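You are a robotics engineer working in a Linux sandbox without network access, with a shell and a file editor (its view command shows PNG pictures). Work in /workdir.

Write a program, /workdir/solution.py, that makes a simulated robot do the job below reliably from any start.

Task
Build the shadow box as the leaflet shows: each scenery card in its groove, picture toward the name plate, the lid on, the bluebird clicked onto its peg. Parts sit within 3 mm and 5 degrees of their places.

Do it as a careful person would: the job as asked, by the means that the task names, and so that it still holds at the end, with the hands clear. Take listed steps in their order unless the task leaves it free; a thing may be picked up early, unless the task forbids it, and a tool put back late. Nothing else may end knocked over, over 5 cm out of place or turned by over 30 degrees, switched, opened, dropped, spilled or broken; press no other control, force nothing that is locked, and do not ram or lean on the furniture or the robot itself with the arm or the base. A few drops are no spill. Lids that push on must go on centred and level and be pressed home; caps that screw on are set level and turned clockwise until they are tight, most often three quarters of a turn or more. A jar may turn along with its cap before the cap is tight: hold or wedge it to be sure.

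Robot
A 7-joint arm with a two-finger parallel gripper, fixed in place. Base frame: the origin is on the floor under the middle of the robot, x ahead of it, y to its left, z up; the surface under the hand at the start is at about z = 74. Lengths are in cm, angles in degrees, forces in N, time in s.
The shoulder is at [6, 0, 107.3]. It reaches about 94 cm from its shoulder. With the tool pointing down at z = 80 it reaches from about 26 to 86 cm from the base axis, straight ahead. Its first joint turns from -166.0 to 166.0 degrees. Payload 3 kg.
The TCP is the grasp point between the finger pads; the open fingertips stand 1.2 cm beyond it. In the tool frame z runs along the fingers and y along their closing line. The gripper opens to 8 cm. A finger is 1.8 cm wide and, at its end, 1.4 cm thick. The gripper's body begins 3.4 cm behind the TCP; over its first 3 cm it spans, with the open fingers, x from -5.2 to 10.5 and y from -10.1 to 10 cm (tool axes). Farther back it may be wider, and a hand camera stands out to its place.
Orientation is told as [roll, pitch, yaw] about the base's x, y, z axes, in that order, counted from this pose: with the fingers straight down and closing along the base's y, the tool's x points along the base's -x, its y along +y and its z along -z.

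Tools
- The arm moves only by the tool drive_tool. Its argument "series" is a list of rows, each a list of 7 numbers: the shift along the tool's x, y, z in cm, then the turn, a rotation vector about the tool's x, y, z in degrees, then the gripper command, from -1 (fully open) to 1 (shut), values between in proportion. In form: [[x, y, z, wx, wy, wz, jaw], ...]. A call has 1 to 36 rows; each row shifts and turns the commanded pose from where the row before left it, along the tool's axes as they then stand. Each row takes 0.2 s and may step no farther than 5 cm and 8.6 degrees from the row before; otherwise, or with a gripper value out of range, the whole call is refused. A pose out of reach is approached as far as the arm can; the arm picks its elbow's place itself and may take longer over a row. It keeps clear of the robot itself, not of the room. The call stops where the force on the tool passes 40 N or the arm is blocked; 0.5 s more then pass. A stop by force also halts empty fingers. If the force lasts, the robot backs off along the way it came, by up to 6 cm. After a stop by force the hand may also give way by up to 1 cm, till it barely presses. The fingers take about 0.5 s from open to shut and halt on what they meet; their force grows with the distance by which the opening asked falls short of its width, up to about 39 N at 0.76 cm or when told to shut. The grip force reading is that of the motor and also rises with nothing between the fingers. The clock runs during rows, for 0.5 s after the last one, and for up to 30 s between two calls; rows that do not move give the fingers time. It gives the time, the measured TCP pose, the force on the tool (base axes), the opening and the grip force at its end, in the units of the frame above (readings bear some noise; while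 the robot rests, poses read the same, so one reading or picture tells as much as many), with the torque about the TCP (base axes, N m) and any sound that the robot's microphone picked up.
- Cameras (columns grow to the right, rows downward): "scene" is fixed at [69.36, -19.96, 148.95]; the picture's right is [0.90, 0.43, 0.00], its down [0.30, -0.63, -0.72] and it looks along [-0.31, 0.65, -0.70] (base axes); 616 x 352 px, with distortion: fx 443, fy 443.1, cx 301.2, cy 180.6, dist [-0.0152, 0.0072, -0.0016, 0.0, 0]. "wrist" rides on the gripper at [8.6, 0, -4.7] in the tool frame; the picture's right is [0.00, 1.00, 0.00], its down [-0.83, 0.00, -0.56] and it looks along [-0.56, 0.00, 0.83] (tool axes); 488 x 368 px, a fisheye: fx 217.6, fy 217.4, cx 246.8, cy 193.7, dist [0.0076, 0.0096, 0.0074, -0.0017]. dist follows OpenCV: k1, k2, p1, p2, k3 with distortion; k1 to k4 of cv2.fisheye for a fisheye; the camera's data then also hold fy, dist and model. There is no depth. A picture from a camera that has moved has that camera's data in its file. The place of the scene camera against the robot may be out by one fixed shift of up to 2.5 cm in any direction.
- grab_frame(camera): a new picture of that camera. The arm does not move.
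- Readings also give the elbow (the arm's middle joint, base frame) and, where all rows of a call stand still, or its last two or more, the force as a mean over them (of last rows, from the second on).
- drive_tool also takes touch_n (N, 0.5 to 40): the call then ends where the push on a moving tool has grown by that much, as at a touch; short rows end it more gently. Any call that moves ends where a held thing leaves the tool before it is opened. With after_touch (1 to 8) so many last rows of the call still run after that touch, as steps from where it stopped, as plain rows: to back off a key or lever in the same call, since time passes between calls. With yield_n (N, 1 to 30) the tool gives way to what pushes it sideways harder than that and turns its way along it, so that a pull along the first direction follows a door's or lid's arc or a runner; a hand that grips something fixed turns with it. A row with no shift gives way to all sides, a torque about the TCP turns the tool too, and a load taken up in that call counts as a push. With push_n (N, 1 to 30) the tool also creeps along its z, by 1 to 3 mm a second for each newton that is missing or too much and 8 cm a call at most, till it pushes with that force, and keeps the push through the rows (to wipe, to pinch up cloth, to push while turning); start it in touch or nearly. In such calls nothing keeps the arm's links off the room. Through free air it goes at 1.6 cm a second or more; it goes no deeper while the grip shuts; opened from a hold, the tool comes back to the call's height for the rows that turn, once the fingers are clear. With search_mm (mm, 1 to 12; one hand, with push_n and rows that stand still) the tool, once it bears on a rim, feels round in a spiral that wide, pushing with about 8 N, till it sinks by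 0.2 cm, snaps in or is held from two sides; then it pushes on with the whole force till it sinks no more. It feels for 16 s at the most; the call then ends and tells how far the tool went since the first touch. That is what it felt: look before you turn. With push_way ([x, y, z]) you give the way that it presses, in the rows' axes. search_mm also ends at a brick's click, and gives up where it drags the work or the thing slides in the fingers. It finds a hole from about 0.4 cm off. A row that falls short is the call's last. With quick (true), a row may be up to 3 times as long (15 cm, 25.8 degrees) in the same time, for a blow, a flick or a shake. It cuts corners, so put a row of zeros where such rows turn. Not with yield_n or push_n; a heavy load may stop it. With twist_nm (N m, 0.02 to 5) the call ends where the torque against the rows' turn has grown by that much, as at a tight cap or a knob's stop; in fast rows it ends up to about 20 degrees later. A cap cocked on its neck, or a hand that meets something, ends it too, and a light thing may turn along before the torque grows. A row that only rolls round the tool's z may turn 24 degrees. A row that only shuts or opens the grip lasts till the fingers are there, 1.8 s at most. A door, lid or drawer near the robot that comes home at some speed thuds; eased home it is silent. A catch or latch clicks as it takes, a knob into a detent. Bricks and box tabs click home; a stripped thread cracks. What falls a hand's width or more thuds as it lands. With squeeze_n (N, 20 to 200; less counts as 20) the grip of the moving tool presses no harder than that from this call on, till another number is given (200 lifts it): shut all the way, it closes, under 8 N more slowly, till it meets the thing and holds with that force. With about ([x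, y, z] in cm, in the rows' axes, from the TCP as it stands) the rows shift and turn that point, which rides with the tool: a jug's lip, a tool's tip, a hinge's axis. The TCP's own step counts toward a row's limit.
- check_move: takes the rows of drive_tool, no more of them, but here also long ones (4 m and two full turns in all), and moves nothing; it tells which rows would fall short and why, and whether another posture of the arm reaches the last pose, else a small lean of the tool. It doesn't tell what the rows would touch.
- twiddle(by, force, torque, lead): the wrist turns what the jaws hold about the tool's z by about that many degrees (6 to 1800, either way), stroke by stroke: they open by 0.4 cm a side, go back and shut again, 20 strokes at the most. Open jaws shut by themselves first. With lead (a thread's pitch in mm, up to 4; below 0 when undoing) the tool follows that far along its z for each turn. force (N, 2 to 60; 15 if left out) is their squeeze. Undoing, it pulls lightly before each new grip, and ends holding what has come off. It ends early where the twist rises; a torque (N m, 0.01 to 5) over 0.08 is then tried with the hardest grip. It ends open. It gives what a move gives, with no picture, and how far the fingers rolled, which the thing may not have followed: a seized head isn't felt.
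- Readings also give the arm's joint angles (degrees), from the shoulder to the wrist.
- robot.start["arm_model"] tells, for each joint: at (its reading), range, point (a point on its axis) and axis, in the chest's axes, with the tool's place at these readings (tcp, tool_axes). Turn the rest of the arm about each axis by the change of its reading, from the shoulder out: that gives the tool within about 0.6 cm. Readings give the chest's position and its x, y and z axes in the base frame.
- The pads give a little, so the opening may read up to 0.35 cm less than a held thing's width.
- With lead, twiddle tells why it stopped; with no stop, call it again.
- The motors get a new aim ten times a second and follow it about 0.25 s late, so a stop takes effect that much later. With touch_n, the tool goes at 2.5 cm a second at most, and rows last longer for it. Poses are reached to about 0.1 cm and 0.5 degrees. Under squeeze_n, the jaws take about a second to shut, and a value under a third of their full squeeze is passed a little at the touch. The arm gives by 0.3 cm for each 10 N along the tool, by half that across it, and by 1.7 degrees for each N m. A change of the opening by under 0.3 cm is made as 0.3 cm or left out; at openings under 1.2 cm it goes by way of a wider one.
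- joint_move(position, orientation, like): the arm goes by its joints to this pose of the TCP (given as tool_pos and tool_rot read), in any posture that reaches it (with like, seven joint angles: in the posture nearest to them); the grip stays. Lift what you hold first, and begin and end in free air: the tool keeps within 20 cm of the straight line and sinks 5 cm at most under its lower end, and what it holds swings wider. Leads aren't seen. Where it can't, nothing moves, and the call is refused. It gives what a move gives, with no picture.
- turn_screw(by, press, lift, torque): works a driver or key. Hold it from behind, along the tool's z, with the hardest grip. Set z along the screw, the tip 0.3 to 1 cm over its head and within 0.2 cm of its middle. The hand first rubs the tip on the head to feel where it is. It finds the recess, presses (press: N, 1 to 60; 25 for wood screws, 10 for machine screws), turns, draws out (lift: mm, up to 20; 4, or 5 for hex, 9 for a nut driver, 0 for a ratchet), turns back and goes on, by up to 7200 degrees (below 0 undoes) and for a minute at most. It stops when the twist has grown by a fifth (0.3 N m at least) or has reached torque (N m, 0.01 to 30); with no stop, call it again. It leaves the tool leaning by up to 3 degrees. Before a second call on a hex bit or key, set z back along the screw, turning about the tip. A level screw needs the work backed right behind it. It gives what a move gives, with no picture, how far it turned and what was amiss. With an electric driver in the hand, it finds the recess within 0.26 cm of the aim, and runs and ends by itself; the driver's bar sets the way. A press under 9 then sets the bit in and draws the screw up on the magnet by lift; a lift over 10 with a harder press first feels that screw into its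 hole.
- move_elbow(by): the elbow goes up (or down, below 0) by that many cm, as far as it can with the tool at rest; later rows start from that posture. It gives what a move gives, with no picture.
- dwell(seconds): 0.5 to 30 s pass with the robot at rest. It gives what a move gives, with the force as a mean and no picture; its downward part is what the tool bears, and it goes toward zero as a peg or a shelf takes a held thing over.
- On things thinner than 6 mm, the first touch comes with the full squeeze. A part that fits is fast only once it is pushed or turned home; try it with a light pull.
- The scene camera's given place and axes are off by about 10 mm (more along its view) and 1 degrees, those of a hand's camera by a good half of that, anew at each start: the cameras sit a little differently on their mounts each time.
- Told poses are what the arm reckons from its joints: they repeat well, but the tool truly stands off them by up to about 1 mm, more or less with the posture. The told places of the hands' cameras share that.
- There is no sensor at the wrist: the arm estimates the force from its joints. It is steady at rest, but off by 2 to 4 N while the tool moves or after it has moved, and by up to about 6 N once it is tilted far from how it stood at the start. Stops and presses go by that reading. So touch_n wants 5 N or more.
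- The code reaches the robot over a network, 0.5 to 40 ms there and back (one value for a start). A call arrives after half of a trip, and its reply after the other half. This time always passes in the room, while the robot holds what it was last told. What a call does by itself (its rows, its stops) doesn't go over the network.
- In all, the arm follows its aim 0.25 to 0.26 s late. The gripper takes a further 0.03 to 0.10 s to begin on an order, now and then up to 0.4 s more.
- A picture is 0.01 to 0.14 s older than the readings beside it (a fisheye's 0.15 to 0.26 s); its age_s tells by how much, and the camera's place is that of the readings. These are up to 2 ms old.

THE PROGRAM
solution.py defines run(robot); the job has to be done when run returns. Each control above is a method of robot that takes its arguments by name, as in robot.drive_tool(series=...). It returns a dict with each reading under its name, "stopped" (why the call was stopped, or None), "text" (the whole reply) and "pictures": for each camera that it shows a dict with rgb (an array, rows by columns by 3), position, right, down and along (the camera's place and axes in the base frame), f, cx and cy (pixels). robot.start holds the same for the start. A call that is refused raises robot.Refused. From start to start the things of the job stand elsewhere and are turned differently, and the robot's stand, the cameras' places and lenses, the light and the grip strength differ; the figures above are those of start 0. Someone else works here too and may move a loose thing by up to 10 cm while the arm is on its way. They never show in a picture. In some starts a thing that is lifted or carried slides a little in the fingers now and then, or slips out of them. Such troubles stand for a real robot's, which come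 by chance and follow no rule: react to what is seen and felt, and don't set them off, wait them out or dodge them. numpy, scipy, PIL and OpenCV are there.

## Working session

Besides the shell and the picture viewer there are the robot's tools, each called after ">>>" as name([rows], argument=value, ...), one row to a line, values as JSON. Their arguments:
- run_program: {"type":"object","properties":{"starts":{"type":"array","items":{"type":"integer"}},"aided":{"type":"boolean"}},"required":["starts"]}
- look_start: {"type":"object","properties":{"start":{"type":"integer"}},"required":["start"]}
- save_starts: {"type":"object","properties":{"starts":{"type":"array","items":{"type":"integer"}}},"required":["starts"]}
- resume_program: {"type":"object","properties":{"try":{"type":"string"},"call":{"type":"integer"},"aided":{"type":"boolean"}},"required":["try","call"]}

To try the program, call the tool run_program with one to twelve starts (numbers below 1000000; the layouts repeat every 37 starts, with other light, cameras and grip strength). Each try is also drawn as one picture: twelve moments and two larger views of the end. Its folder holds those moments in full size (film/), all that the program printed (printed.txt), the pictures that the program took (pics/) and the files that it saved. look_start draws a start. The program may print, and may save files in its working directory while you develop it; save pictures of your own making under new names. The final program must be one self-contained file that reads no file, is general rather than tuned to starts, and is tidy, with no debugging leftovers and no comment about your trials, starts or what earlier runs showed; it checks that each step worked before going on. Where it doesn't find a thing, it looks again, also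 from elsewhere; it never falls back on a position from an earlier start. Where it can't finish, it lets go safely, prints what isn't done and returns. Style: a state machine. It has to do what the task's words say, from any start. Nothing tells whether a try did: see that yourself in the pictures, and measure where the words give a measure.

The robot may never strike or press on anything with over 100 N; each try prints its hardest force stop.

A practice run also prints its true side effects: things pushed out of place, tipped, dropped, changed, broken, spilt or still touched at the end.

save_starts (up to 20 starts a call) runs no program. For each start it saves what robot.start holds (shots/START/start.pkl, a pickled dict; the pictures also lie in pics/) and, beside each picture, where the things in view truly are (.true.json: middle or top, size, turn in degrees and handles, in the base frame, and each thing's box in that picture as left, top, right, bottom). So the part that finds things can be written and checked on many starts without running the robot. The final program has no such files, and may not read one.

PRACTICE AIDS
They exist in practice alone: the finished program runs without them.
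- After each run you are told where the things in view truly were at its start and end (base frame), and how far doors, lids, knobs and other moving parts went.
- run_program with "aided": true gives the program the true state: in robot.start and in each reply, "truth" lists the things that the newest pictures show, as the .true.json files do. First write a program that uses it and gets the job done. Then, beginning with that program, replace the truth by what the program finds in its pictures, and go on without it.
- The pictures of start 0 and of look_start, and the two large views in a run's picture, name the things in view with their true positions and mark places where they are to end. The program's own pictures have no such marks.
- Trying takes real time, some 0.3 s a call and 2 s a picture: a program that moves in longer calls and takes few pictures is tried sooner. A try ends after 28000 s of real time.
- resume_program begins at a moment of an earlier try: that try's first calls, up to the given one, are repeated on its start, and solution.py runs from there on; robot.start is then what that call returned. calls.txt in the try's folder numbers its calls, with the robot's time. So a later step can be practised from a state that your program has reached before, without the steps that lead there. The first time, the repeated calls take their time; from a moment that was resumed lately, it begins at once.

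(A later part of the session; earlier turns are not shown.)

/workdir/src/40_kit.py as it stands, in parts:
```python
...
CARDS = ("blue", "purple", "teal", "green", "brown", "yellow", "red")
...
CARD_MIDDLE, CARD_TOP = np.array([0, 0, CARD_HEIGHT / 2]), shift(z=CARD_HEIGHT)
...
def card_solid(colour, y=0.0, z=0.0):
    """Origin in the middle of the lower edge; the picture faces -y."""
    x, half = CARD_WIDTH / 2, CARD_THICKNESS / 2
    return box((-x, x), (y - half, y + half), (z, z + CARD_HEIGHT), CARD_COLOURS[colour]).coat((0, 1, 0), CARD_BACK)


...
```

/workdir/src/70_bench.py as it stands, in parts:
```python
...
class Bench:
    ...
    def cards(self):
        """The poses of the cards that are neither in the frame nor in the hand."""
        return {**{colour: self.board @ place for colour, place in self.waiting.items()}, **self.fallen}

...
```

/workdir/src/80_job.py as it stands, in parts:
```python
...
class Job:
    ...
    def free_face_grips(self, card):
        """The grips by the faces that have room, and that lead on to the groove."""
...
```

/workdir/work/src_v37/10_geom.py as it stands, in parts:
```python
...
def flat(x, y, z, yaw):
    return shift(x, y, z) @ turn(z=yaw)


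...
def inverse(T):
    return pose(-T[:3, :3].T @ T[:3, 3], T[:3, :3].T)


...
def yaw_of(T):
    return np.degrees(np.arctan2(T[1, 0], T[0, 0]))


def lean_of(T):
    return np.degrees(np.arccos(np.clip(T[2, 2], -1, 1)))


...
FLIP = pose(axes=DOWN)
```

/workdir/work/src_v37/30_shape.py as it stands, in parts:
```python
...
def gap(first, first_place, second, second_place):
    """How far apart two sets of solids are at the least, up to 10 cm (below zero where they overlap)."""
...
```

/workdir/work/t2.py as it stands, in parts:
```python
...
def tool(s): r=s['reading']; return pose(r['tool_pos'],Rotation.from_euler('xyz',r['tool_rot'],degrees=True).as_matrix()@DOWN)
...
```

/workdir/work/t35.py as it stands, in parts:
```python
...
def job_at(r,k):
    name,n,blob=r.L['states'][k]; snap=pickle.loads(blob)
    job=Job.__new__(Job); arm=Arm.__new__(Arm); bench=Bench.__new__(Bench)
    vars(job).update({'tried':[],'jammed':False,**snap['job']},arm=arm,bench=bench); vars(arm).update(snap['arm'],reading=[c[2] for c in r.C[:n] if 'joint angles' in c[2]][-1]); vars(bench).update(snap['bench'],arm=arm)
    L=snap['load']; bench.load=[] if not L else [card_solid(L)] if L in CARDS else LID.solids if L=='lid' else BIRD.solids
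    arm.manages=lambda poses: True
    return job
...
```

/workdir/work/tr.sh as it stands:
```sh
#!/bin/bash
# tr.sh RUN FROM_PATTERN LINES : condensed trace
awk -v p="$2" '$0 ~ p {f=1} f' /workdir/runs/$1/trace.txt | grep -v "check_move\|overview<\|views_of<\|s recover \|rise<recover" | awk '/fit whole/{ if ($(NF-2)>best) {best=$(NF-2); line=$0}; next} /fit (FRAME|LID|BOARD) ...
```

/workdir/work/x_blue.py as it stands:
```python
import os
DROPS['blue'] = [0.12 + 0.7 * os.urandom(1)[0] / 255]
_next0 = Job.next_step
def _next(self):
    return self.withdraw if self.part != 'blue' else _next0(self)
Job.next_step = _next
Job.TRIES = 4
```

```bash
cd /workdir/work
cat > t77.py <<'E'
from t35 import *
for s in (0,1,2,3,5,7,8,9,16,17):
    r=Run(f'045_start{s}'); k=max(i for i,x in enumerate(r.L['states']) if x[0]=='lift_card'); job=job_at(r,k); arm,bench=job.arm,job.bench
    card=bench.fallen['blue']; B=inverse(bench.board); body=[card_solid('blue')]
    gaps={c:round(gap(body,card,body,p),2) for c,p in bench.cards().items() if c!='blue'}
    keep=[c for c in gaps if gaps[c]<0.5]
    bench.waiting={c:bench.waiting[c] for c in keep}; bench.placed=[c for c in CARDS[1:] if c not in keep]; job.boxed_in={'blue',*keep}
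    t=time.time(); g=list(islice(job.free_face_grips(card),3))
    print(s,'foot',(B@card)[:3,3],'top',(B@card@CARD_TOP)[:3,3],'yaw',round(yaw_of(B@card)),'lean',round(lean_of(card)),{c:gaps[c] for c in keep},[(round(x.cost,1),x.edge,round(lean_of(x.tool@FLIP)),(B@x.tool)[:3,3].round(1).tolist()) for x in g[:2]],round(time.time()-t))
E
python3 t77.py; grep -A12 "SETBACK slot_card blue" ../runs/044_start1007/trace.txt | grep -c . ; ./tr.sh 044_start1007 "SETBACK slot_card blue" 12 | cut -c1-170
```

```text
0 foot [-34.76  10.53   1.54] top [-34.74   3.34   8.49] yaw 0 lean 46 {'yellow': np.float64(-0.34)} [(np.float64(8.6), 90, 38, [-28.8, 7.0, 5.5]), (np.float64(8.6), 90, 38, [-28.8, 7.0, 5.5])] 1
1 foot [-34.7   10.56   1.48] top [-34.64   3.38   8.43] yaw 0 lean 46 {'yellow': np.float64(-0.3)} [(np.float64(8.6), 90, 38, [-28.7, 7.0, 5.4]), (np.float64(8.6), 90, 38, [-28.7, 7.0, 5.4])] 1
2 foot [-32.93  -0.84   0.07] top [-32.89   3.63   9.01] yaw 0 lean 27 {'yellow': np.float64(-0.34)} [(np.float64(8.6), 90, 44, [-26.9, 1.2, 5.0]), (np.float64(8.9), 90, 36, [-27.0, 1.4, 4.9])] 1
3 foot [-33.71  -8.15   0.12] top [-31.47 -17.89   0.12] yaw 13 lean 90 {} [] 0
5 foot [-34.83  10.49   1.56] top [-34.87   3.25   8.46] yaw 0 lean 46 {'yellow': np.float64(-0.46)} [(np.float64(8.6), 90, 38, [-28.9, 6.9, 5.5]), (np.float64(8.6), 90, 38, [-28.9, 6.9, 5.5])] 1
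7 foot [-34.4   10.5    1.54] top [-34.35   3.32   8.5 ] yaw 0 lean 46 {'yellow': np.float64(-0.36)} [(np.float64(8.6), 90, 38, [-28.4, 7.0, 5.5]), (np.float64(8.6), 90, 38, [-28.4, 7.0, 5.5])] 1
8 foot [-34.68  10.57   1.53] top [-34.67   3.32   8.43] yaw 0 lean 46 {'yellow': np.float64(-0.36)} [(np.float64(8.6), 90, 38, [-28.7, 7.0, 5.5]), (np.float64(8.6), 90, 38, [-28.7, 7.0, 5.5])] 1
9 foot [-34.48  10.57   1.57] top [-34.45   3.38   8.52] yaw 0 lean 46 {'yellow': np.float64(-0.3)} [(np.float64(8.6), 90, 38, [-28.5, 7.0, 5.5]), (np.float64(8.6), 90, 38, [-28.5, 7.0, 5.5])] 1
16 foot [-4.05  8.87  0.13] top [ 2.42 16.5   0.12] yaw -40 lean 90 {} [] 0
17 foot [-27.89   9.2    0.08] top [-27.9    3.26   8.13] yaw 0 lean 36 {'yellow': np.float64(-0.42), 'red': np.float64(-0.46)} [] 1
13
!! SETBACK slot_card blue stopped in row 8: the held thing left the tool; the commanded pose is now the measured one
blue: stopped in row 8: the held thing left the tool; the commanded pose is now the measured one
== [5] recover blue @42
#43 79s grip<recover 5r {sq: 200} p[15.51, 65.19, 98.56] r[0.1, -0.3, 142.5] F[-0.1, -0.8, 0.5] w1.19 q7 -58.1  
  fit BOARD v[13, 14, 15] fitted<track_board<recover at [33.85 50.32 74.8 ] yaw -47.46 lean 0.01 moved [-0.03  0.02 -0.03 -0.01  0.01  0.03] score 0.90 n 1175
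== [6] find_card blue @52
  fit whole blue v[19, 20, 21] close_sighting at [11.77 67.74 75.8 ] yaw -35.44 lean 7.19 moved [ 1.34  0.17 -0.39  1.24 -8.51  0.12] score 0.61 n 541
== [7] lift_card blue @70
#72 122s lift_card 26r  p[12.56, 67.29, 89.96] r[-1.0, -7.5, -35.3] F[0.0, 0.7, 0.8] w2.38 q7 119.4  
#73 124s lift_card 5r  p[12.9, 67.15, 87.56] r[-1.0, -7.5, -35.3] F[0.1, -0.1, 0.9] w2.38 q7 117.6  
#74 126s feel<lift_card 8r {t: 6} p[13.02, 67.06, 86.07] r[-0.6, -7.2, -35.4] F[0.4, 0.1, 0.9] w2.38 q7 116.0  
#75 128s feel<lift_card 4r {t: 6} p[13.14, 67.01, 85.22] r[-0.7, -7.2, -35.3] F[0.6, 0.7, 1.3] w2.38 q7 115.8  
```

```bash
cd /workdir; wc -l src/*; cat src/80_job.py
```

```text
    90 src/10_geom.py
    98 src/20_view.py
   134 src/30_shape.py
   187 src/40_kit.py
   313 src/50_match.py
   194 src/60_arm.py
   380 src/70_bench.py
   197 src/75_grips.py
   709 src/80_job.py
  2302 total


# ---------------------------------------------------------------- the job

PARTS = (*CARDS, "lid", "bird")


class Job:
    """A state machine: each state is a method that returns the next one. A setback leads to recover."""

    TRIES, STEPS = 8, 100  # for each part

    def __init__(self, robot):
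        self.robot = robot
        self.arm = Arm(robot)
        self.bench = Bench(robot, self.arm)
        self.surveyed = False
        self.setbacks, self.steps = Counter(), Counter()
        self.boxed_in = set()  # loose cards that wait until the other cards are out of the way
        self.source = None  # where the tool took its load, and the opening it came in with
        self.knocked = self.jammed = False  # since the load was taken: any setback, and one at its seat
        self.tried = []  # where the fingers have gone for a loose thing

    def run(self):
        state = self.survey
        while state:
            task = self.part if self.surveyed else "survey"
            self.steps[task] += 1
            if self.steps[task] == self.STEPS:
                state = self.give_up
            try:
                state = state()
            except (Setback, self.robot.Refused, ValueError) as trouble:
                print(f"{task}: {trouble}")
                self.setbacks[task] += 1
                fallback = self.recover if self.setbacks[task] < self.TRIES else self.give_up
                state = {self.give_up: self.put_down, self.put_down: None, self.withdraw: None}.get(state, fallback)
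        missing = [part for part in PARTS if part not in self.bench.placed]
        print("Not done: " + ", ".join(missing) if missing else "The shadow box is built.")

    @property
    def part(self):
        """The part whose turn it is."""
        left = [part for part in PARTS if part not in self.bench.placed]
        return next(iter([part for part in left if part in CARDS and part not in self.boxed_in] or left), None)

    def next_step(self):
        bench = self.bench
        if self.part in CARDS and bench.load:
            return self.slot_card if by_faces(bench.held) else self.lay_card
        if self.part in CARDS:
            return self.pick_card if self.part in bench.waiting else self.find_card
        if self.part == "lid":
            return self.seat_lid if bench.load else self.pick_lid
        if self.part == "bird":
            return self.peg_bird if bench.load else self.find_bird
        return self.withdraw

    # ---- handling

    def shut_on(self, solids, place, opening, widths, firmly=True):
        """Shuts the fingers, gently at first, and checks that they meet the width of the thing."""
        arm, bench = self.arm, self.bench
        arm.grip(0, gently=True)
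        if firmly and widths[0] < arm.width < widths[1]:
            arm.grip(0)
        if not widths[0] < arm.width < widths[1]:
            arm.grip(opening)
            raise Setback("the fingers did not get hold")
        bench.load, bench.held = solids, inverse(arm.tool) @ place
        self.source, self.knocked, self.jammed = (arm.tool, opening), False, False

    def take(self, solids, place, tool, opening, widths):
        """Comes down to the tool pose with the fingers at this opening, centres the thing with them, and shuts them."""
        self.arm.jaw = 1 - opening / 4
        self.arm.move(shift(z=3) @ tool, step=1.5)
        if self.arm.feel(self.arm.slid(tool)):
            raise Setback("the fingers met something")
        self.arm.grip(widths[1] + 0.3, gently=True)
        self.shut_on(solids, place, opening, widths)

    def let_go(self, opening):
        self.arm.grip(opening)
        if self.arm.width < opening - 0.5:
            self.arm.grip(0, gently=True)
            raise Setback("the fingers do not open")
        self.bench.load = []

    def put_back(self):
        """Sets the load down where it was taken."""
        tool, opening = self.source
        self.bench.go(shift(z=4) @ tool)
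        self.arm.feel(tool, step=0.3)
        self.let_go(opening)

    def refit_load(self, shape, view, leeway, least):
        """Brings up to date how the load sits in the fingers, in which it may have slid down."""
        view.screens = view.screens[:1]
        seen = best_of(fit(shape, shift(z=-slide) @ self.arm.tool @ self.bench.held, [view], leeway, (10, 7, 5, 3, 2, 2))
                       for slide in (0, 0.6, 1.2, 1.8, 2.4))
        if seen.score > least:
            self.bench.held = inverse(self.arm.tool) @ seen.pose
        return seen.score > least

    def clear_for(self, grip, *but):
        """Whether the hand can come to this grip along its fingers, and from above."""
        bench, back = self.bench, grip.tool @ shift(z=-4)
        return (self.arm.reaches(grip.tool, back, shift(z=12) @ grip.tool)
                and gap(PALM + WRIST, grip.tool, GROUND, bench.board) > 0.5
                and all(bench.hand_room(grip.opening, grip.tool @ shift(z=-z), *but) > 0.2 + z / 20 for z in (0, 2))
                and bench.room(finger_solids(0.2), grip.tool, *but) > 0.2
                and all(bench.hand_room(grip.opening, shift(z=z) @ back) > 0.3 for z in (0, 4)))

    def first_in_reach(self, grips):
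        """The first of the grips that the arm can get to; those at places that were tried before come last."""
        if self.tried:
            grips = sorted(islice(grips, 40), key=lambda g: sum(norm(g.tool[:3, 3] - p) < 1.5 for p in self.tried))
        return next((grip for grip in islice(grips, 14) if self.bench.can_go(grip.tool)), None)

    # ---- finding things, at the start and after a setback

    def survey(self):
        bench = self.bench
        bench.mount, bench.frame, bench.lid, bench.bird, bench.waiting = np.eye(4), None, None, None, {}
        bench.board = search_board([View(picture) for picture in self.robot.start["pictures"].values()])
        if self.setbacks["survey"] > 1:
            bench.board = search_board(bench.sweep())
        views = bench.overview(self.fresh_spin("survey"))
        bench.find_board(views)
        bench.balance(views)
        bench.search_frame(views)
        bench.calibrate(views)
        bench.track_board(views)
        bench.sort_cards(CARDS, [shift(x, y) for x, y in STANDS])
        self.surveyed = True
        bench.search_lid(views, [0])
        bench.spot_bird(views)
        return self.next_step

    def fresh_spin(self, step):
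        """Each new try looks from another side."""
        return (0, -45, -135, 45, -90)[self.setbacks[step] % 5]

    def recover(self):
        """Gets the hand clear, and finds the board, the frame, the lid and the bird anew."""
        arm, bench, self.knocked = self.arm, self.bench, True
        if bench.load and arm.width < SHUT:
            bench.load = []
            if self.part in CARDS:
                card = arm.tool @ bench.held
                below = flat(*apply(card, CARD_MIDDLE)[:2], bench.board[2, 3], yaw_of(card))
                bench.fallen[self.part] = below @ turn(x=90) @ pose(-CARD_MIDDLE)
        with suppress(Setback):
            if not bench.load:
                if arm.jaw == 1:
                    arm.grip(min(arm.width + NARROW, 8))
                arm.move(arm.tool @ shift(z=-2), step=0.7)
            arm.rise(4)
        arm.unroll()
        if not self.surveyed:
            return self.survey
        bench.untwist()
        bench.go(shift(z=1) @ arm.tool)
        if not bench.load:
            arm.jaw = -1.0
        views = bench.overview(self.fresh_spin(self.part))
        bench.track_board(views)
        if "lid" in bench.placed:
            bench.search_lid(views, [LID_SEAT])
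            bench.frame = bench.frame_under_lid()
        else:
            bench.search_frame(views)
            if not (bench.load and self.part == "lid"):
                bench.search_lid(views, [0, LID_SEAT] if self.part == "lid" else [0])
        if self.part and not (bench.load and self.part == "bird"):
            bench.spot_bird(views)
        return self.next_step

    def give_up(self):
        if self.bench.load:
            self.put_back()
        return self.withdraw

    def put_down(self):
        """Lets go of the load right here, on whatever is under it."""
        arm = self.arm
        if arm.width > SHUT:
            arm.feel(shift(z=TABLE_LEVEL + 2 - arm.tool[2, 3]) @ arm.tool)
        self.let_go(min(arm.width + 2, 8))
        return self.withdraw

    def withdraw(self):
        self.arm.rise(6)
        self.bench.go(shift(z=1) @ self.arm.tool)
        return None

    # ---- the cards

    def choose_stand_grip(self, card):
        """The plainest grip that is in reach: how the fingers tip the card, and the tool's pose on it."""
        arm, bench, colour = self.arm, self.bench, self.part
        near, groove = np.sign(apply(inverse(card), arm.shoulder)), bench.groove(colour)
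        spins = sorted((0, 180), key=lambda spin: max(abs(arm.roll(T @ plain_grip(spin))) for T in (card, groove)))
        for (tip, offset, lean), spin in product(STAND_GRIPS, spins):
            tipped, grip = turn(x=-near[1] * tip), plain_grip(spin)
            if lean:
                grip = CARD_TOP @ shift(x=near[0] * offset, z=-0.3) @ turn(y=near[0] * lean) @ turn(z=spin) @ FLIP
            tool = card @ tipped @ grip
            if (arm.reaches(tool, shift(z=14.5) @ tool) and bench.hand_room(2.4, tool, colour) > 0.55
                    and bench.can_go(tool, shift(z=14.5) @ tool, groove @ plain_grip(spin))):
                return tipped, grip
        raise Setback("the card is out of reach")

    def pick_card(self):
        arm, bench, colour = self.arm, self.bench, self.part
        bench.untwist()
        card = bench.board @ bench.waiting[colour]
        tipped, grip = self.choose_stand_grip(card)
        near = np.sign(apply(inverse(card), arm.shoulder)[1])
        arm.jaw = -1.0
        views = [bench.look_from(card @ shift(y=near * 6.5, z=8) @ grip)]
        arm.move(card @ shift(y=near * 2.5, z=7) @ grip)
        views.append(bench.look())
        screens = bench.obstacles(colour, "stands")
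        costs = dict(zip(bench.waiting, face_costs(card, bench.waiting, views, screens, STAND_LEANS)[0]))
        if min(costs.values()) < min(costs[colour] - 0.15, 0.35):
            bench.sort_cards(list(bench.waiting), list(bench.waiting.values()))
            raise Setback("another card is in this stand")
        seen = best_of(fit(CARD_SHAPES[colour], card @ turn(x=lean), views, (1, 0.1, 0.05, 3, 0.05, 1), (6, 4, 3, 2, 2),
                           screens) for lean in STAND_LEANS)
        if seen.score < 0.55:
            bench.fallen[colour] = bench.board @ bench.waiting.pop(colour)
            raise Setback("the card is not in its stand")
        front, back = face_costs(seen.pose, [colour], views, screens)[:, 0]
        if back < front - 0.2:
            bench.waiting[colour] = bench.waiting[colour] @ turn(z=180)
            raise Setback("the card faces the other way")
        card = upright(seen.pose @ shift(z=STAND_HEIGHT / 2)) @ shift(z=-STAND_HEIGHT / 2) @ tipped
        self.take([card_solid(colour)], card, card @ grip, 2.4, CARD_FACES)
        bench.held = centred(bench.held)
        del bench.waiting[colour]
        arm.move(card @ shift(z=2.2) @ inverse(card) @ arm.tool, step=0.5)
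        return self.slot_card

    def regrip_card(self):
        """Stands the card on the mat, loose between the fingers, and slides these along it to a better grip."""
        arm, bench, colour = self.arm, self.bench, self.part
        stance, grip = next_regrip(bench.held)
        ends = arm.tool[:3, 3], bench.frame[:3, 3]

        def bother(card):
            return sum(norm(apply(card, CARD_MIDDLE) - end) for end in ends) / 10 + abs(arm.roll(card @ grip)) / 60

        def suits(card, spare):
            tools = card @ inverse(bench.held), card @ grip
            return (np.all(np.abs(apply(inverse(bench.board) @ card, corners_of(bench.load))[:, :2])
                           < (BOARD_LENGTH / 2 - 1, BOARD_WIDTH / 2 - 1))
                    and all(arm.stretch(T) < 71 - 2 * spare and abs(arm.roll(T)) < 170 - 14 * spare for T in tools)
                    and bench.room(bench.load, card) > spare
                    and all(bench.hand_room(NARROW, T) > 0.6 * spare for T in tools) and bench.can_go(*tools))

        cards = sorted((spot @ turn(z=yaw) @ stance for spot in bench.mat_spots(2.5) for yaw in range(0, 360, 15)),
                       key=bother)
        card = next((card for spare in (2.5, 1.5, 0.9) for card in cards if suits(card, spare)), None)
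        if card is None:
            raise Setback("there is no room to stand the card")
        bench.go(shift(z=4) @ card @ inverse(bench.held))
        touched = arm.feel(shift(z=-5.5) @ arm.tool, step=0.3)
        spot = upright(arm.tool @ bench.held @ inverse(stance))
        if not touched or spot[2, 3] - bench.board[2, 3] > 2.4:
            raise Setback("the card does not stand on the mat")
        spot[2, 3] = bench.board[2, 3]
        source = self.source
        self.let_go(NARROW)
        bench.fallen[colour] = card = spot @ stance
        deeper = min(apply(card, corners_of([card_solid(colour)]))[:, 2].max() - arm.tool[2, 3], 0)
        arm.move(shift(z=deeper) @ arm.tool, card @ grip, step=1)
        self.shut_on([card_solid(colour)], card, NARROW, CARD_FACES)
        bench.held, self.source = centred(bench.held), source
        del bench.fallen[colour]
        return self.slot_card

    def slot_card(self):
        """The card has little play between the walls, so it goes in aslant, one lower corner after the other."""
        arm, bench, colour = self.arm, self.bench, self.part
        depth, near = FRAME_HEIGHT - FRAME_FLOOR, np.sign(apply(inverse(bench.frame), arm.shoulder)[0])
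        corner = shift(x=near * CARD_WIDTH / 2)

        def tool_for(height, aside=0.0, slant=0.0):
            card = shift(near * aside, 0, height) @ corner @ turn(y=near * slant) @ inverse(corner)
            return bench.groove(colour) @ card @ inverse(bench.held)

        def height():
            return (arm.tool @ bench.held)[2, 3] - bench.groove(colour)[2, 3]

        if not is_plain(bench.held):
            return self.regrip_card
        view = bench.look_from(tool_for(depth + 3) @ shift(x=-4))
        bench.track_frame(view)
        view.screens = []
        seen = (fit_knocked_card if self.knocked else fit_held_card)(view, arm.tool @ bench.held, colour)
        if seen.score > 0.5:
            bench.held = inverse(arm.tool) @ seen.pose
        if self.jammed or not is_plain(bench.held):
            return self.regrip_card
        arm.move(tool_for(depth + 1.5, -0.3, 8), step=2)
        bench.track_frame(bench.look())
        tip, middle = (bench.held @ corner)[:3, 3], apply(bench.held, CARD_MIDDLE)
< truncated lines 320-400 >
...opening
        del bench.fallen[colour]
        arm.rise(3)
        return self.slot_card

    def postpone_card(self):
        if self.part in self.boxed_in or not self.bench.waiting:
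            raise Setback("there is no way to take the card")
        self.boxed_in.add(self.part)
        return self.next_step

    def drag_card(self):
        """Slides the lying card under the fingertips till it juts out over the board's edge."""
        arm, bench, colour = self.arm, self.bench, self.part
        card = bench.fallen[colour]
        lying = laid_flat(card, bench.board)
        column = [box((-CARD_WIDTH / 2, CARD_WIDTH / 2), (-3, 3), (0, CARD_HEIGHT))]

        def tool_along(way):
            shifts = [pose(share * way) for share in np.linspace(0, 1, int(norm(way)) + 2)]
            rooms = np.minimum([bench.room(column, T @ lying, colour) for T in shifts], 0.3)
            if rooms[-1] < 0.3 or np.any(rooms < np.maximum.accumulate(rooms) - 0.2):
                return None
            point = apply(card, CARD_MIDDLE + 1.2 * unit(way) @ lying[:3, :3]) + 1.3 * UP
            tools = (pose(point, arm.axes_at(point, spin, (0, 0, 0))) for spin in range(-180, 91, 30))
            tool = next((tool for tool in sorted(tools, key=lambda T: abs(arm.roll(T)))
                         if arm.reaches(tool, shifts[-1] @ tool)
                         and all(bench.hand_room(0, T @ tool, colour) > 0.4 for T in shifts)), None)
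            if tool is not None and self.first_in_reach(self.free_face_grips(shifts[-1] @ lying)):
                return tool if bench.can_go(tool, shifts[-1] @ tool) else None

        for way in ways_to_edge(lying, bench.board) if abs(card[2, 1]) > 0.85 else ():
            tool = tool_along(way)
            if tool is not None:
                break
        else:
            return self.postpone_card
        arm.jaw = 1.0
        bench.go(shift(z=2.5) @ tool)
        if not arm.feel(shift(z=-1.5) @ tool, force=6, step=0.25):
            raise Setback("the card is not where it was")
        arm.drive(arm.still(4) + arm.rows_through(arm.lines(arm.tool, [pose(way) @ arm.tool], 0.8)), push_n=7)
        bench.fallen[colour] = pose(way) @ lying
        arm.rise(2)
        return self.recover

    def pinch_card(self):
        """Lifts the lying card by one of its borders."""
        arm, bench, colour = self.arm, self.bench, self.part
        card = bench.fallen[colour]
        free = (grip for grip in border_pinches(colour, card, bench.board)
                if gap(PALM + WRIST, grip.tool, [card_solid(colour)], card) > 0.3 and self.clear_for(grip, colour))
        grip = self.first_in_reach(free)
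        if grip is None:
            return self.postpone_card
        arm.jaw = 1 - grip.opening / 4
        self.tried.append(grip.tool[:3, 3])
        bench.go(grip.tool @ shift(z=-4))
        arm.move(grip.tool @ shift(z=-1.8), step=1)
        arm.feel(arm.slid(grip.tool @ shift(z=-1)), arm.slid(shift(z=-0.4) @ grip.tool), force=6, step=0.15)
        if arm.tool[2, 3] > grip.tool[2, 3] + 0.4:
            raise Setback("the fingers met something")
        self.shut_on(pierced_card(colour), card, grip.opening, (CARD_STILE - 0.35, grip.width + 0.3), firmly=False)
        del bench.fallen[colour]
        arm.rise(4)
        return self.lay_card

    def lay_card(self):
        """Lays the pinched card on top of the frame, where the fingers can get at its faces."""
        arm, bench, colour = self.arm, self.bench, self.part
        opening, choices = self.source[1], []

        def tool_over(perch):
            tool = perch @ inverse(bench.held)
            return next((shift(z=z) @ tool for z in np.arange(0.2, 1.5, 0.1)
                         if bench.hand_room(opening, shift(z=z) @ tool) > 0.1), None)

        for index, perch in enumerate(perches(bench.frame, arm.tool @ bench.held)):
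            tool = tool_over(perch)
            grip = tool is not None and arm.reaches(tool, shift(z=6) @ tool) and next(self.free_face_grips(perch), None)
            if grip:
                choices.append((grip.cost + tool[2, 3] + abs(arm.roll(tool)) / 200, index, tool, perch))
        for _, _, tool, perch in sorted(choices):
            if bench.can_go(tool) and self.first_in_reach(self.free_face_grips(perch)):
                break
        else:
            raise Setback("there is no way to lay the card on the frame")
        frame = bench.frame
        bench.track_frame(bench.look_from(shift(z=5) @ tool))
        tool, perch = (bench.frame @ inverse(frame) @ T for T in (tool, perch))
        arm.move(shift(z=1.5) @ tool, step=1)
        arm.feel(arm.slid(tool), step=0.25)
        self.let_go(opening)
        bench.fallen[colour] = perch
        arm.move(arm.tool @ shift(z=-3), step=0.7)
        return self.find_card

    # ---- the lid

    def lid_seat(self):
        """Of the two ways round that the held lid can go on, the one that suits the arm."""
        seats = [self.bench.frame @ shift(z=LID_SEAT) @ turn(z=flip) for flip in (0, 180)]
        return min(seats, key=lambda seat: abs(self.arm.roll(seat @ inverse(self.bench.held))))

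    def choose_lid_grip(self):
        """A grip on the lid's block, across or along it, and the width that goes with it."""
        arm, bench = self.arm, self.bench
        choices = []
        for spin, lean in product((90, 270, 0, 180), (0, 14, -14, 26, -26)):
            grip = shift(z=abs(lean) / 70) @ LID_GRIP @ turn(z=spin) @ FLIP @ turn(y=lean)
            width, tool = 2.2 if spin % 180 else 4.8, bench.lid @ grip
            seats = [bench.frame @ shift(z=LID_SEAT + 8) @ turn(z=flip) @ grip for flip in (0, 180)]
            if arm.reaches(tool, shift(z=14.5) @ tool) and any(map(arm.reaches, seats)):
                room = min(bench.hand_room(width + 2.4, shift(z=z) @ tool, "lid") for z in (0, 5))
                if room > 0.5:
                    merit = min(room, 2.5) - abs(arm.roll(tool)) / 200 - width / 5 - abs(lean) / 10
                    choices.append((merit, grip, width))
        if not choices:
            raise Setback("the lid is out of reach")
        return max(choices, key=lambda choice: choice[0])[1:]

    def pick_lid(self):
        arm, bench = self.arm, self.bench
        bench.untwist()
        grip, width = self.choose_lid_grip()
        arm.jaw = -1.0
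        bench.track_lid(bench.look_from(shift(z=13) @ bench.lid @ grip))
        arm.move(shift(z=5) @ bench.lid @ grip, step=2)
        bench.track_lid(bench.look())
        self.take(LID.solids, bench.lid, bench.lid @ grip, width + 2.4, (width - 0.4, width + 0.3))
        bench.lid = None
        arm.rise(3)
        return self.seat_lid

    def seat_lid(self):
        arm, bench = self.arm, self.bench

        def tool_for(height):
            return shift(z=height) @ self.lid_seat() @ inverse(bench.held)

        def height():
            return (arm.tool @ bench.held)[2, 3] - self.lid_seat()[2, 3]

        def refit(view):
            if not self.refit_load(LID, view, (0.5, 0.5, 0.5, 5, 5, 5), 0.5):
                bench.held = bench.held @ shift(z=-2)
                self.put_back()
                raise Setback("the lid does not sit in the fingers as it did")

        refit(bench.look_from(tool_for(8)))
        bench.track_frame(bench.look())
        arm.move(tool_for(2.5), step=2)
        refit(bench.look())
        arm.feel(*(arm.slid(tool_for(z), bench.held[:3, 3]) for z in (1.6, -1.0)), step=0.25)
        if height() > 0.4:
            refit(bench.look())
        if height() > 0.4:
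            arm.seek(4)
        if height() > 0.4:
            raise Setback("the lid does not go on")
        arm.press(20)
        self.let_go(arm.width + 2)
        bench.lid = self.lid_seat()
        arm.rise(9)
        bench.track_lid(bench.look())
        miss = difference(self.lid_seat(), bench.lid)
        if abs(miss[2]) > 0.35 or norm(miss[3:5]) > 1.5:
            raise Setback("the lid is not level on the frame")
        bench.frame = bench.frame_under_lid()
        bench.placed.append("lid")
        return self.next_step

    # ---- the bird

    def bird_seat(self):
        return flat(*apply(self.bench.lid, (0, 0, LID_BLOCK)), yaw_of(self.bench.frame_under_lid()))

    def find_bird(self):
        self.arm.jaw = -1.0
        self.bench.untwist()
        self.bench.search_bird()
        return self.pick_bird if lean_of(self.bench.bird) < 20 else self.pinch_bird

    def free_pinches(self, grips):
        """Of these grips on the bird, the ones that have room; the best first."""
        arm, choices = self.arm, []
        for grip in grips:
            if arm.reaches(grip.tool, shift(z=15) @ grip.tool):
                room = min(self.bench.hand_room(grip.opening, shift(z=z) @ grip.tool, "bird") for z in (0, 5, 10))
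                strain = abs(arm.roll(grip.tool)) / 150 + max(arm.stretch(grip.tool) - 64, 0) / 4
                choices += [grip._replace(cost=grip.cost - min(room, 3) / 2 + strain)] * bool(room > 0.7)
        return sorted(choices, key=lambda grip: grip.cost)

    def pinch_bird(self):
        arm, bench = self.arm, self.bench
        grip = self.first_in_reach(self.free_pinches(bird_pinches(bench.bird, bench.board)))
        if grip is None:
            raise Setback("the bird is out of reach")
        view = bench.look_from(shift(z=5) @ grip.tool)
        seen = fit(BIRD, bench.bird, [view], (0.3, 0.3, 0.1, 3, 3, 3), (6, 4, 3, 2, 2), bench.obstacles("bird"))
        if seen.score < 0.5:
            raise Setback("the bird is not where it was")
        self.take(BIRD.solids, bench.bird, grip.tool, grip.opening, grip.width)
        bench.bird = None
        arm.rise(4)
        return self.set_down_bird

    def set_down_bird(self):
        """Stands the bird on a free part of the mat, or, where this grip cannot, lays it there."""
        arm, bench = self.arm, self.bench
        self.refit_load(BIRD, bench.look(), (0.3, 0.3, 0.3, 8, 8, 8), 0.5)
        rest = standing(bench.held, 22)
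        next_grips = [Grip(0, BIRD_GRIP @ turn(z=spin) @ FLIP, None, 4, None) for spin in (0, 180)]
        if rest is None:
            bird = arm.tool @ bench.held
            rest = resting(turn(z=-yaw_of(bird)) @ pose(axes=bird[:3, :3]), bench.held)
            lying = shift(z=1.2) @ turn(x=np.copysign(BIRD_LYING, rest[2, 1]))
            next_grips = [g for g in bird_pinches(lying, np.eye(4)) if standing(g.held, 14) is not None]
        grip = rest @ inverse(bench.held)

        def bother(spot):
            crosswise = abs(np.cross(spot[:3, 0], unit(spot[:3, 3] - arm.shoulder))[2])
            return (5 * crosswise + abs(arm.roll(spot @ grip)) / 150 + abs(arm.stretch(spot @ grip) - 55) / 10
                    - min(norm(spot[:2, 3] - bench.frame[:2, 3]), 30) / 4)

        def suits(spot):
            return (arm.reaches(spot @ grip) and bench.room(BIRD_BULK, spot) > 5
                    and bench.hand_room(7.5, spot @ grip) > 1.5
                    and self.free_pinches(g._replace(tool=spot @ g.tool) for g in next_grips)
                    and bench.can_go(spot @ grip))

        spots = sorted((spot @ turn(z=yaw) for spot in bench.mat_spots(8) for yaw in range(0, 360, 15)), key=bother)
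        spot = next(filter(suits, spots), None)
        if spot is None:
            raise Setback("there is no room to set the bird down")
        bench.go(shift(z=3) @ spot @ grip)
        arm.feel(arm.slid(spot @ grip), step=0.3)
        if arm.tool[2, 3] - (spot @ grip)[2, 3] > 1.6:
            raise Setback("something is in the way on the mat")
        self.let_go(7.5)
        bench.expect_bird(arm.tool @ bench.held)
        arm.rise(5)
        return self.find_bird

    def pick_bird(self):
        """Takes the standing bird from above by its flat sides."""
        arm, bench = self.arm, self.bench
        bird = upright(bench.bird)
        grips = [BIRD_GRIP @ turn(z=spin) @ FLIP for spin in (0, 180)]
        grip = min(grips, key=lambda g: max(100, *(abs(arm.roll(T @ g)) for T in (bird, bench.frame))))
        if bench.hand_room(4, bird @ grip, "bird", "lid") < 0.5:
            raise Setback("there is no room to take the bird")
        view = bench.look_from(shift(z=5) @ bird @ grip)
        seen = fit(BIRD, bird, [view], (0.5, 0.5, 0.05, 0.1, 0.1, 5), (6, 4, 3, 2, 2))
        if seen.score < 0.5:
            raise Setback("the bird is not where it was")
        bird = upright(seen.pose)
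        self.take(BIRD.solids, bird, bird @ grip, 4, (1.0, 1.7))
        bench.held, bench.bird = centred(bench.held), None
        if norm(difference(self.bird_seat(), bird)[:3]) < 0.6:
            return self.press_bird
        arm.rise(3)
        return self.peg_bird

    def peg_bird(self):
        arm, bench = self.arm, self.bench

        def tool_for(height):
            return shift(z=height) @ self.bird_seat() @ inverse(bench.held)

        def correct(view):
            bench.track_lid(view)
            self.refit_load(BIRD, view, (0.02, 0.02, 0.3, 0.3, 0.5, 0.3), 0.45)

        def on_peg():
            return arm.heard("snap", "click") or difference(self.bird_seat(), arm.tool @ bench.held)[2] < 0.65

        if self.jammed or not by_faces(bench.held) or lean_of(bench.held @ FLIP) > 15:
            return self.set_down_bird
        correct(bench.look_from(tool_for(7)))
        arm.move(tool_for(2.6), step=2)
        correct(bench.look())
        arm.sounds.clear()
        arm.feel(*(arm.slid(tool_for(z), bench.held[:3, 3]) for z in (1.6, -0.6)), step=0.2)
        if not on_peg():
            arm.seek(4)
        if not on_peg():
            self.jammed = True
            raise Setback("the socket does not find the peg")
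        return self.press_bird

    def press_bird(self):
        arm, bench = self.arm, self.bench
        askew = difference(self.bird_seat(), arm.tool @ bench.held)[5]
        if abs(askew) > 2:
            arm.move(arm.tool @ turn(z=askew))
        for force in (16, 24, 32):
            if not arm.heard("snap", "click"):
                arm.press(force)
        arm.press(8)
        self.let_go(4)
        bench.expect_bird(self.bird_seat())
        arm.rise(8)
        return self.check_bird

    def check_bird(self):
        arm, bench = self.arm, self.bench
        spin = arm.spin_and_tilt(arm.tool)[0]
        views = [bench.look_from(arm.gaze(apply(bench.bird, (0, 0, 2)), 18, spin, sideways)) for sideways in (20, -20)]
        bench.track_lid(views[-1])
        seen = fit(BIRD, self.bird_seat(), views, (0.3, 0.3, 0.3, 3, 3, 5), (6, 4, 3, 2, 2))
        miss = difference(self.bird_seat(), seen.pose)
        in_place = seen.score > 0.5 and norm(miss[:2]) < 0.3 and abs(miss[2]) < 0.45 and norm(miss[3:]) < 5
        if not (in_place and arm.heard("snap", "click")):
            raise Setback("the bird is not clicked onto its peg")
        bench.placed.append("bird")
        return self.next_step


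def run(robot):
    Job(robot).run()
```

```bash
cd /workdir; cat work/x_blue.py; cat work/t77.py; cat work/build.sh; cat work/dev_tail.py; cat work/resume.py
```

```text
import os
DROPS['blue'] = [0.12 + 0.7 * os.urandom(1)[0] / 255]
_next0 = Job.next_step
def _next(self):
    return self.withdraw if self.part != 'blue' else _next0(self)
Job.next_step = _next
Job.TRIES = 4
from t35 import *
for s in (0,1,2,3,5,7,8,9,16,17):
    r=Run(f'045_start{s}'); k=max(i for i,x in enumerate(r.L['states']) if x[0]=='lift_card'); job=job_at(r,k); arm,bench=job.arm,job.bench
    card=bench.fallen['blue']; B=inverse(bench.board); body=[card_solid('blue')]
    gaps={c:round(gap(body,card,body,p),2) for c,p in bench.cards().items() if c!='blue'}
    keep=[c for c in gaps if gaps[c]<0.5]
    bench.waiting={c:bench.waiting[c] for c in keep}; bench.placed=[c for c in CARDS[1:] if c not in keep]; job.boxed_in={'blue',*keep}
    t=time.time(); g=list(islice(job.free_face_grips(card),3))
    print(s,'foot',(B@card)[:3,3],'top',(B@card@CARD_TOP)[:3,3],'yaw',round(yaw_of(B@card)),'lean',round(lean_of(card)),{c:gaps[c] for c in keep},[(round(x.cost,1),x.edge,round(lean_of(x.tool@FLIP)),(B@x.tool)[:3,3].round(1).tolist()) for x in g[:2]],round(time.time()-t))
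#!/bin/bash
# build.sh [final]  -> /workdir/solution.py
cd /workdir
if [ "$1" = final ]; then cat src/*.py > solution.py; else cat src/*.py work/dev_tail.py $1 > solution.py; fi
python3 -c "import ast;ast.parse(open('/workdir/solution.py').read())" && wc -l solution.py


# ======================= development only
import pickle, sys, time, traceback, base64
np.set_printoptions(suppress=True, linewidth=200, precision=2)
LOG = dict(calls=[], views=[], fits=[], states=[])
VERBOSE = 2
RESUME = None
def _where(depth=2):
    f = sys._getframe(depth); out = []
    while f and len(out) < 3:
        n = f.f_code.co_name
        if n not in ('drive', 'follow', '<genexpr>', '<listcomp>', 'call', 'best_of', 'look', 'look_from', 'run', 'go', 'move') and not n.startswith('_'): out.append(n)
        if n == 'run': break
        f = f.f_back
    return '<'.join(out)
class Rec:
    def __init__(s, r):
        s._r = r; s.start = r.start; s.Refused = r.Refused; s.n = 0
    def __getattr__(s, name):
        fn = getattr(s._r, name)
        def call(**k):
            out = fn(**k); s.n += 1
            LOG['calls'].append((name, k, dict(out), _where()))
            if name == 'grab_frame': pass
            elif name == 'check_move':
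                print(f'#{s.n} check_move', _where(), out['text'][:200])
            else:
                o = {a: b for a, b in k.items() if a != 'series'}
                print(f"#{s.n} {out['time_s']:.0f}s {_where()} {len(k.get('series', []))}r {o or ''} p{out['tool_pos']} r{out['tool_rot']} F{out['contact_force']} w{out['width']} q7 {out['joint angles'][6]}", (out['stopped'] or '')[:90], 'HEARD ' + str(out['heard']) if 'heard' in out else '')
            return out
        return call
_look0 = Bench.look
def _look(self, *a, **k):
    v = _look0(self, *a, **k); v.index = len(LOG['views'])
    LOG['views'].append(dict(call=len(LOG['calls']) - 1, where=_where(), mount=v.mount, gains=self.gains, tool=self.arm.tool, width=self.arm.width, board=self.board, frame=self.frame, lid=self.lid, bird=self.bird, waiting=dict(self.waiting), placed=list(self.placed), held=self.held if self.load else None))
    return v
Bench.look = _look
_fit0 = fit
def fit(shape, start, views, *a, **k):
    s = _fit0(shape, start, views, *a, **k)
    name = next((n for n, v in globals().items() if v is shape), None) or next((c for c, v in CARD_SHAPES.items() if v is shape), None) or next(('whole ' + c for c, v in WHOLE_CARD_SHAPES.items() if v is shape), None) or 'held'
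    idx = [getattr(v, 'index', -1) for v in views]
    if not name.startswith('ROUGH'):
        LOG['fits'].append(dict(name=name, start=start, pose=s.pose, score=s.score, count=s.count, views=idx, mount=views[0].mount, where=_where()))
        print(f'  fit {name} v{idx} {_where()} at {s.pose[:3, 3]} yaw {yaw_of(s.pose):.2f} lean {lean_of(s.pose):.2f} moved {difference(start, s.pose)} score {s.score:.2f} n {s.count}')
    return s
_fhc0 = fit_held_card
def fit_held_card(view, card, colour, *k):
    s = _fhc0(view, card, colour, *k); print('   HELD', difference(card, s.pose), round(s.score, 2)); return s
def _wrap(name):
    f = getattr(Job, name)
    def _state(self):
        b = self.bench
        snap = dict(job={k: v for k, v in vars(self).items() if k not in ('robot', 'arm', 'bench', 'survey')}, arm={k: v for k, v in vars(self.arm).items() if k not in ('robot', 'reading')},
                    bench={k: v for k, v in vars(b).items() if k not in ('robot', 'arm', 'load')}, load=None if not b.load else self.part)
        LOG['states'].append((name, self.robot.n, pickle.dumps(snap)))
        print(f"== [{len(LOG['states']) - 1}] {name} {self.part} @{self.robot.n}")
        try: return f(self)
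        except (Setback, ValueError, self.robot.Refused) as e:
            if not isinstance(e, Setback): traceback.print_exc(file=sys.stdout); e = 'EXC ' + repr(e)
            print('!! SETBACK', name, self.part, e); LOG.setdefault('setbacks', []).append((name, self.part, str(e)[:70])); raise
    setattr(Job, name, _state)
for _n in [n for n in vars(Job) if n.split('_')[-1] in ('card', 'lid', 'bird') and not n.startswith('choose') or n in ('survey', 'recover', 'give_up', 'put_down')]: _wrap(_n)
DROPS = {}
_follow0 = Arm.follow
def _follow(self, poses):
    job = LOG.get('job'); f = sys._getframe(1); names = []
    while f: names.append(f.f_code.co_name); f = f.f_back
    if job and job.bench.load and 'go' in names and len(poses) > 4 and DROPS.get(job.part) and names[names.index('go') + 1:][:2] != ['give_up']:
        share = DROPS[job.part].pop(0); k = max(1, int(len(poses) * share))
        print('DROP', job.part, share); self.drive(self.rows_through(poses[:k]) + [[0.] * 6 + [0.2 if job.part in CARDS else -1.]] * 4 + self.still(6)); raise Setback('dropped on purpose')
    return _follow0(self, poses)
Arm.follow = _follow
def run(robot):
    import io
    rec = Rec(robot); t0 = time.process_time(); real = sys.stdout; sys.stdout = buf = io.StringIO()
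    try:
        if RESUME:
            name, n, blob = RESUME; snap = pickle.loads(base64.b64decode(blob)); rec.n = n
            job = Job.__new__(Job); arm = Arm.__new__(Arm); bench = Bench.__new__(Bench)
            vars(job).update({"tried": [], "jammed": False, **snap["job"]}, robot=rec, arm=arm, bench=bench); vars(arm).update(snap['arm'], robot=rec, reading=robot.start); vars(bench).update(snap['bench'], robot=rec, arm=arm)
            L = snap['load']; bench.load = [] if not L else [card_solid(L)] if L in CARDS else LID.solids if L == 'lid' else BIRD.solids
            first = [getattr(job, name)]; survey = job.survey
            job.survey = lambda: first.pop()() if first else survey()
        else:
            job = Job(rec)
        LOG['job'] = job; job.run()
    except Exception:
        traceback.print_exc(file=sys.stdout)
    LOG.pop('job', None); sys.stdout = real; open('trace.txt', 'w').write(buf.getvalue()); print(buf.getvalue().strip().split('\n')[-1][:300])
    print('SETBACKS', LOG.get('setbacks', []), 'heard', [(c[3], c[2]['heard']) for c in LOG['calls'] if 'heard' in c[2]])
    print('cpu %.0f s, calls %d, views %d' % (time.process_time() - t0, rec.n, len(LOG['views'])))
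    LOG['start'] = {k: v for k, v in robot.start.items()}
    for c in LOG['calls']:
        for p in (c[2].get('pictures') or {}).values(): p['rgb'] = cv2.imencode('.png', np.asarray(p['rgb']))[1]
    pickle.dump(LOG, open('log.pkl', 'wb'))
import sys,pickle,base64,subprocess,glob
d=sorted(glob.glob(f'/workdir/runs/{sys.argv[1]}*'))[0]; name,n,blob=pickle.load(open(d+'/log.pkl','rb'))['states'][int(sys.argv[2])]
if len(sys.argv)>3: name=sys.argv[3]
open('/tmp/res.py','w').write('RESUME=%r\n'%((name,n,base64.b64encode(blob)),))
subprocess.run(["/workdir/work/build.sh","/tmp/res.py "+" ".join(sys.argv[4:])]); print('try',d.split('/')[-1],'call',n,name)
```

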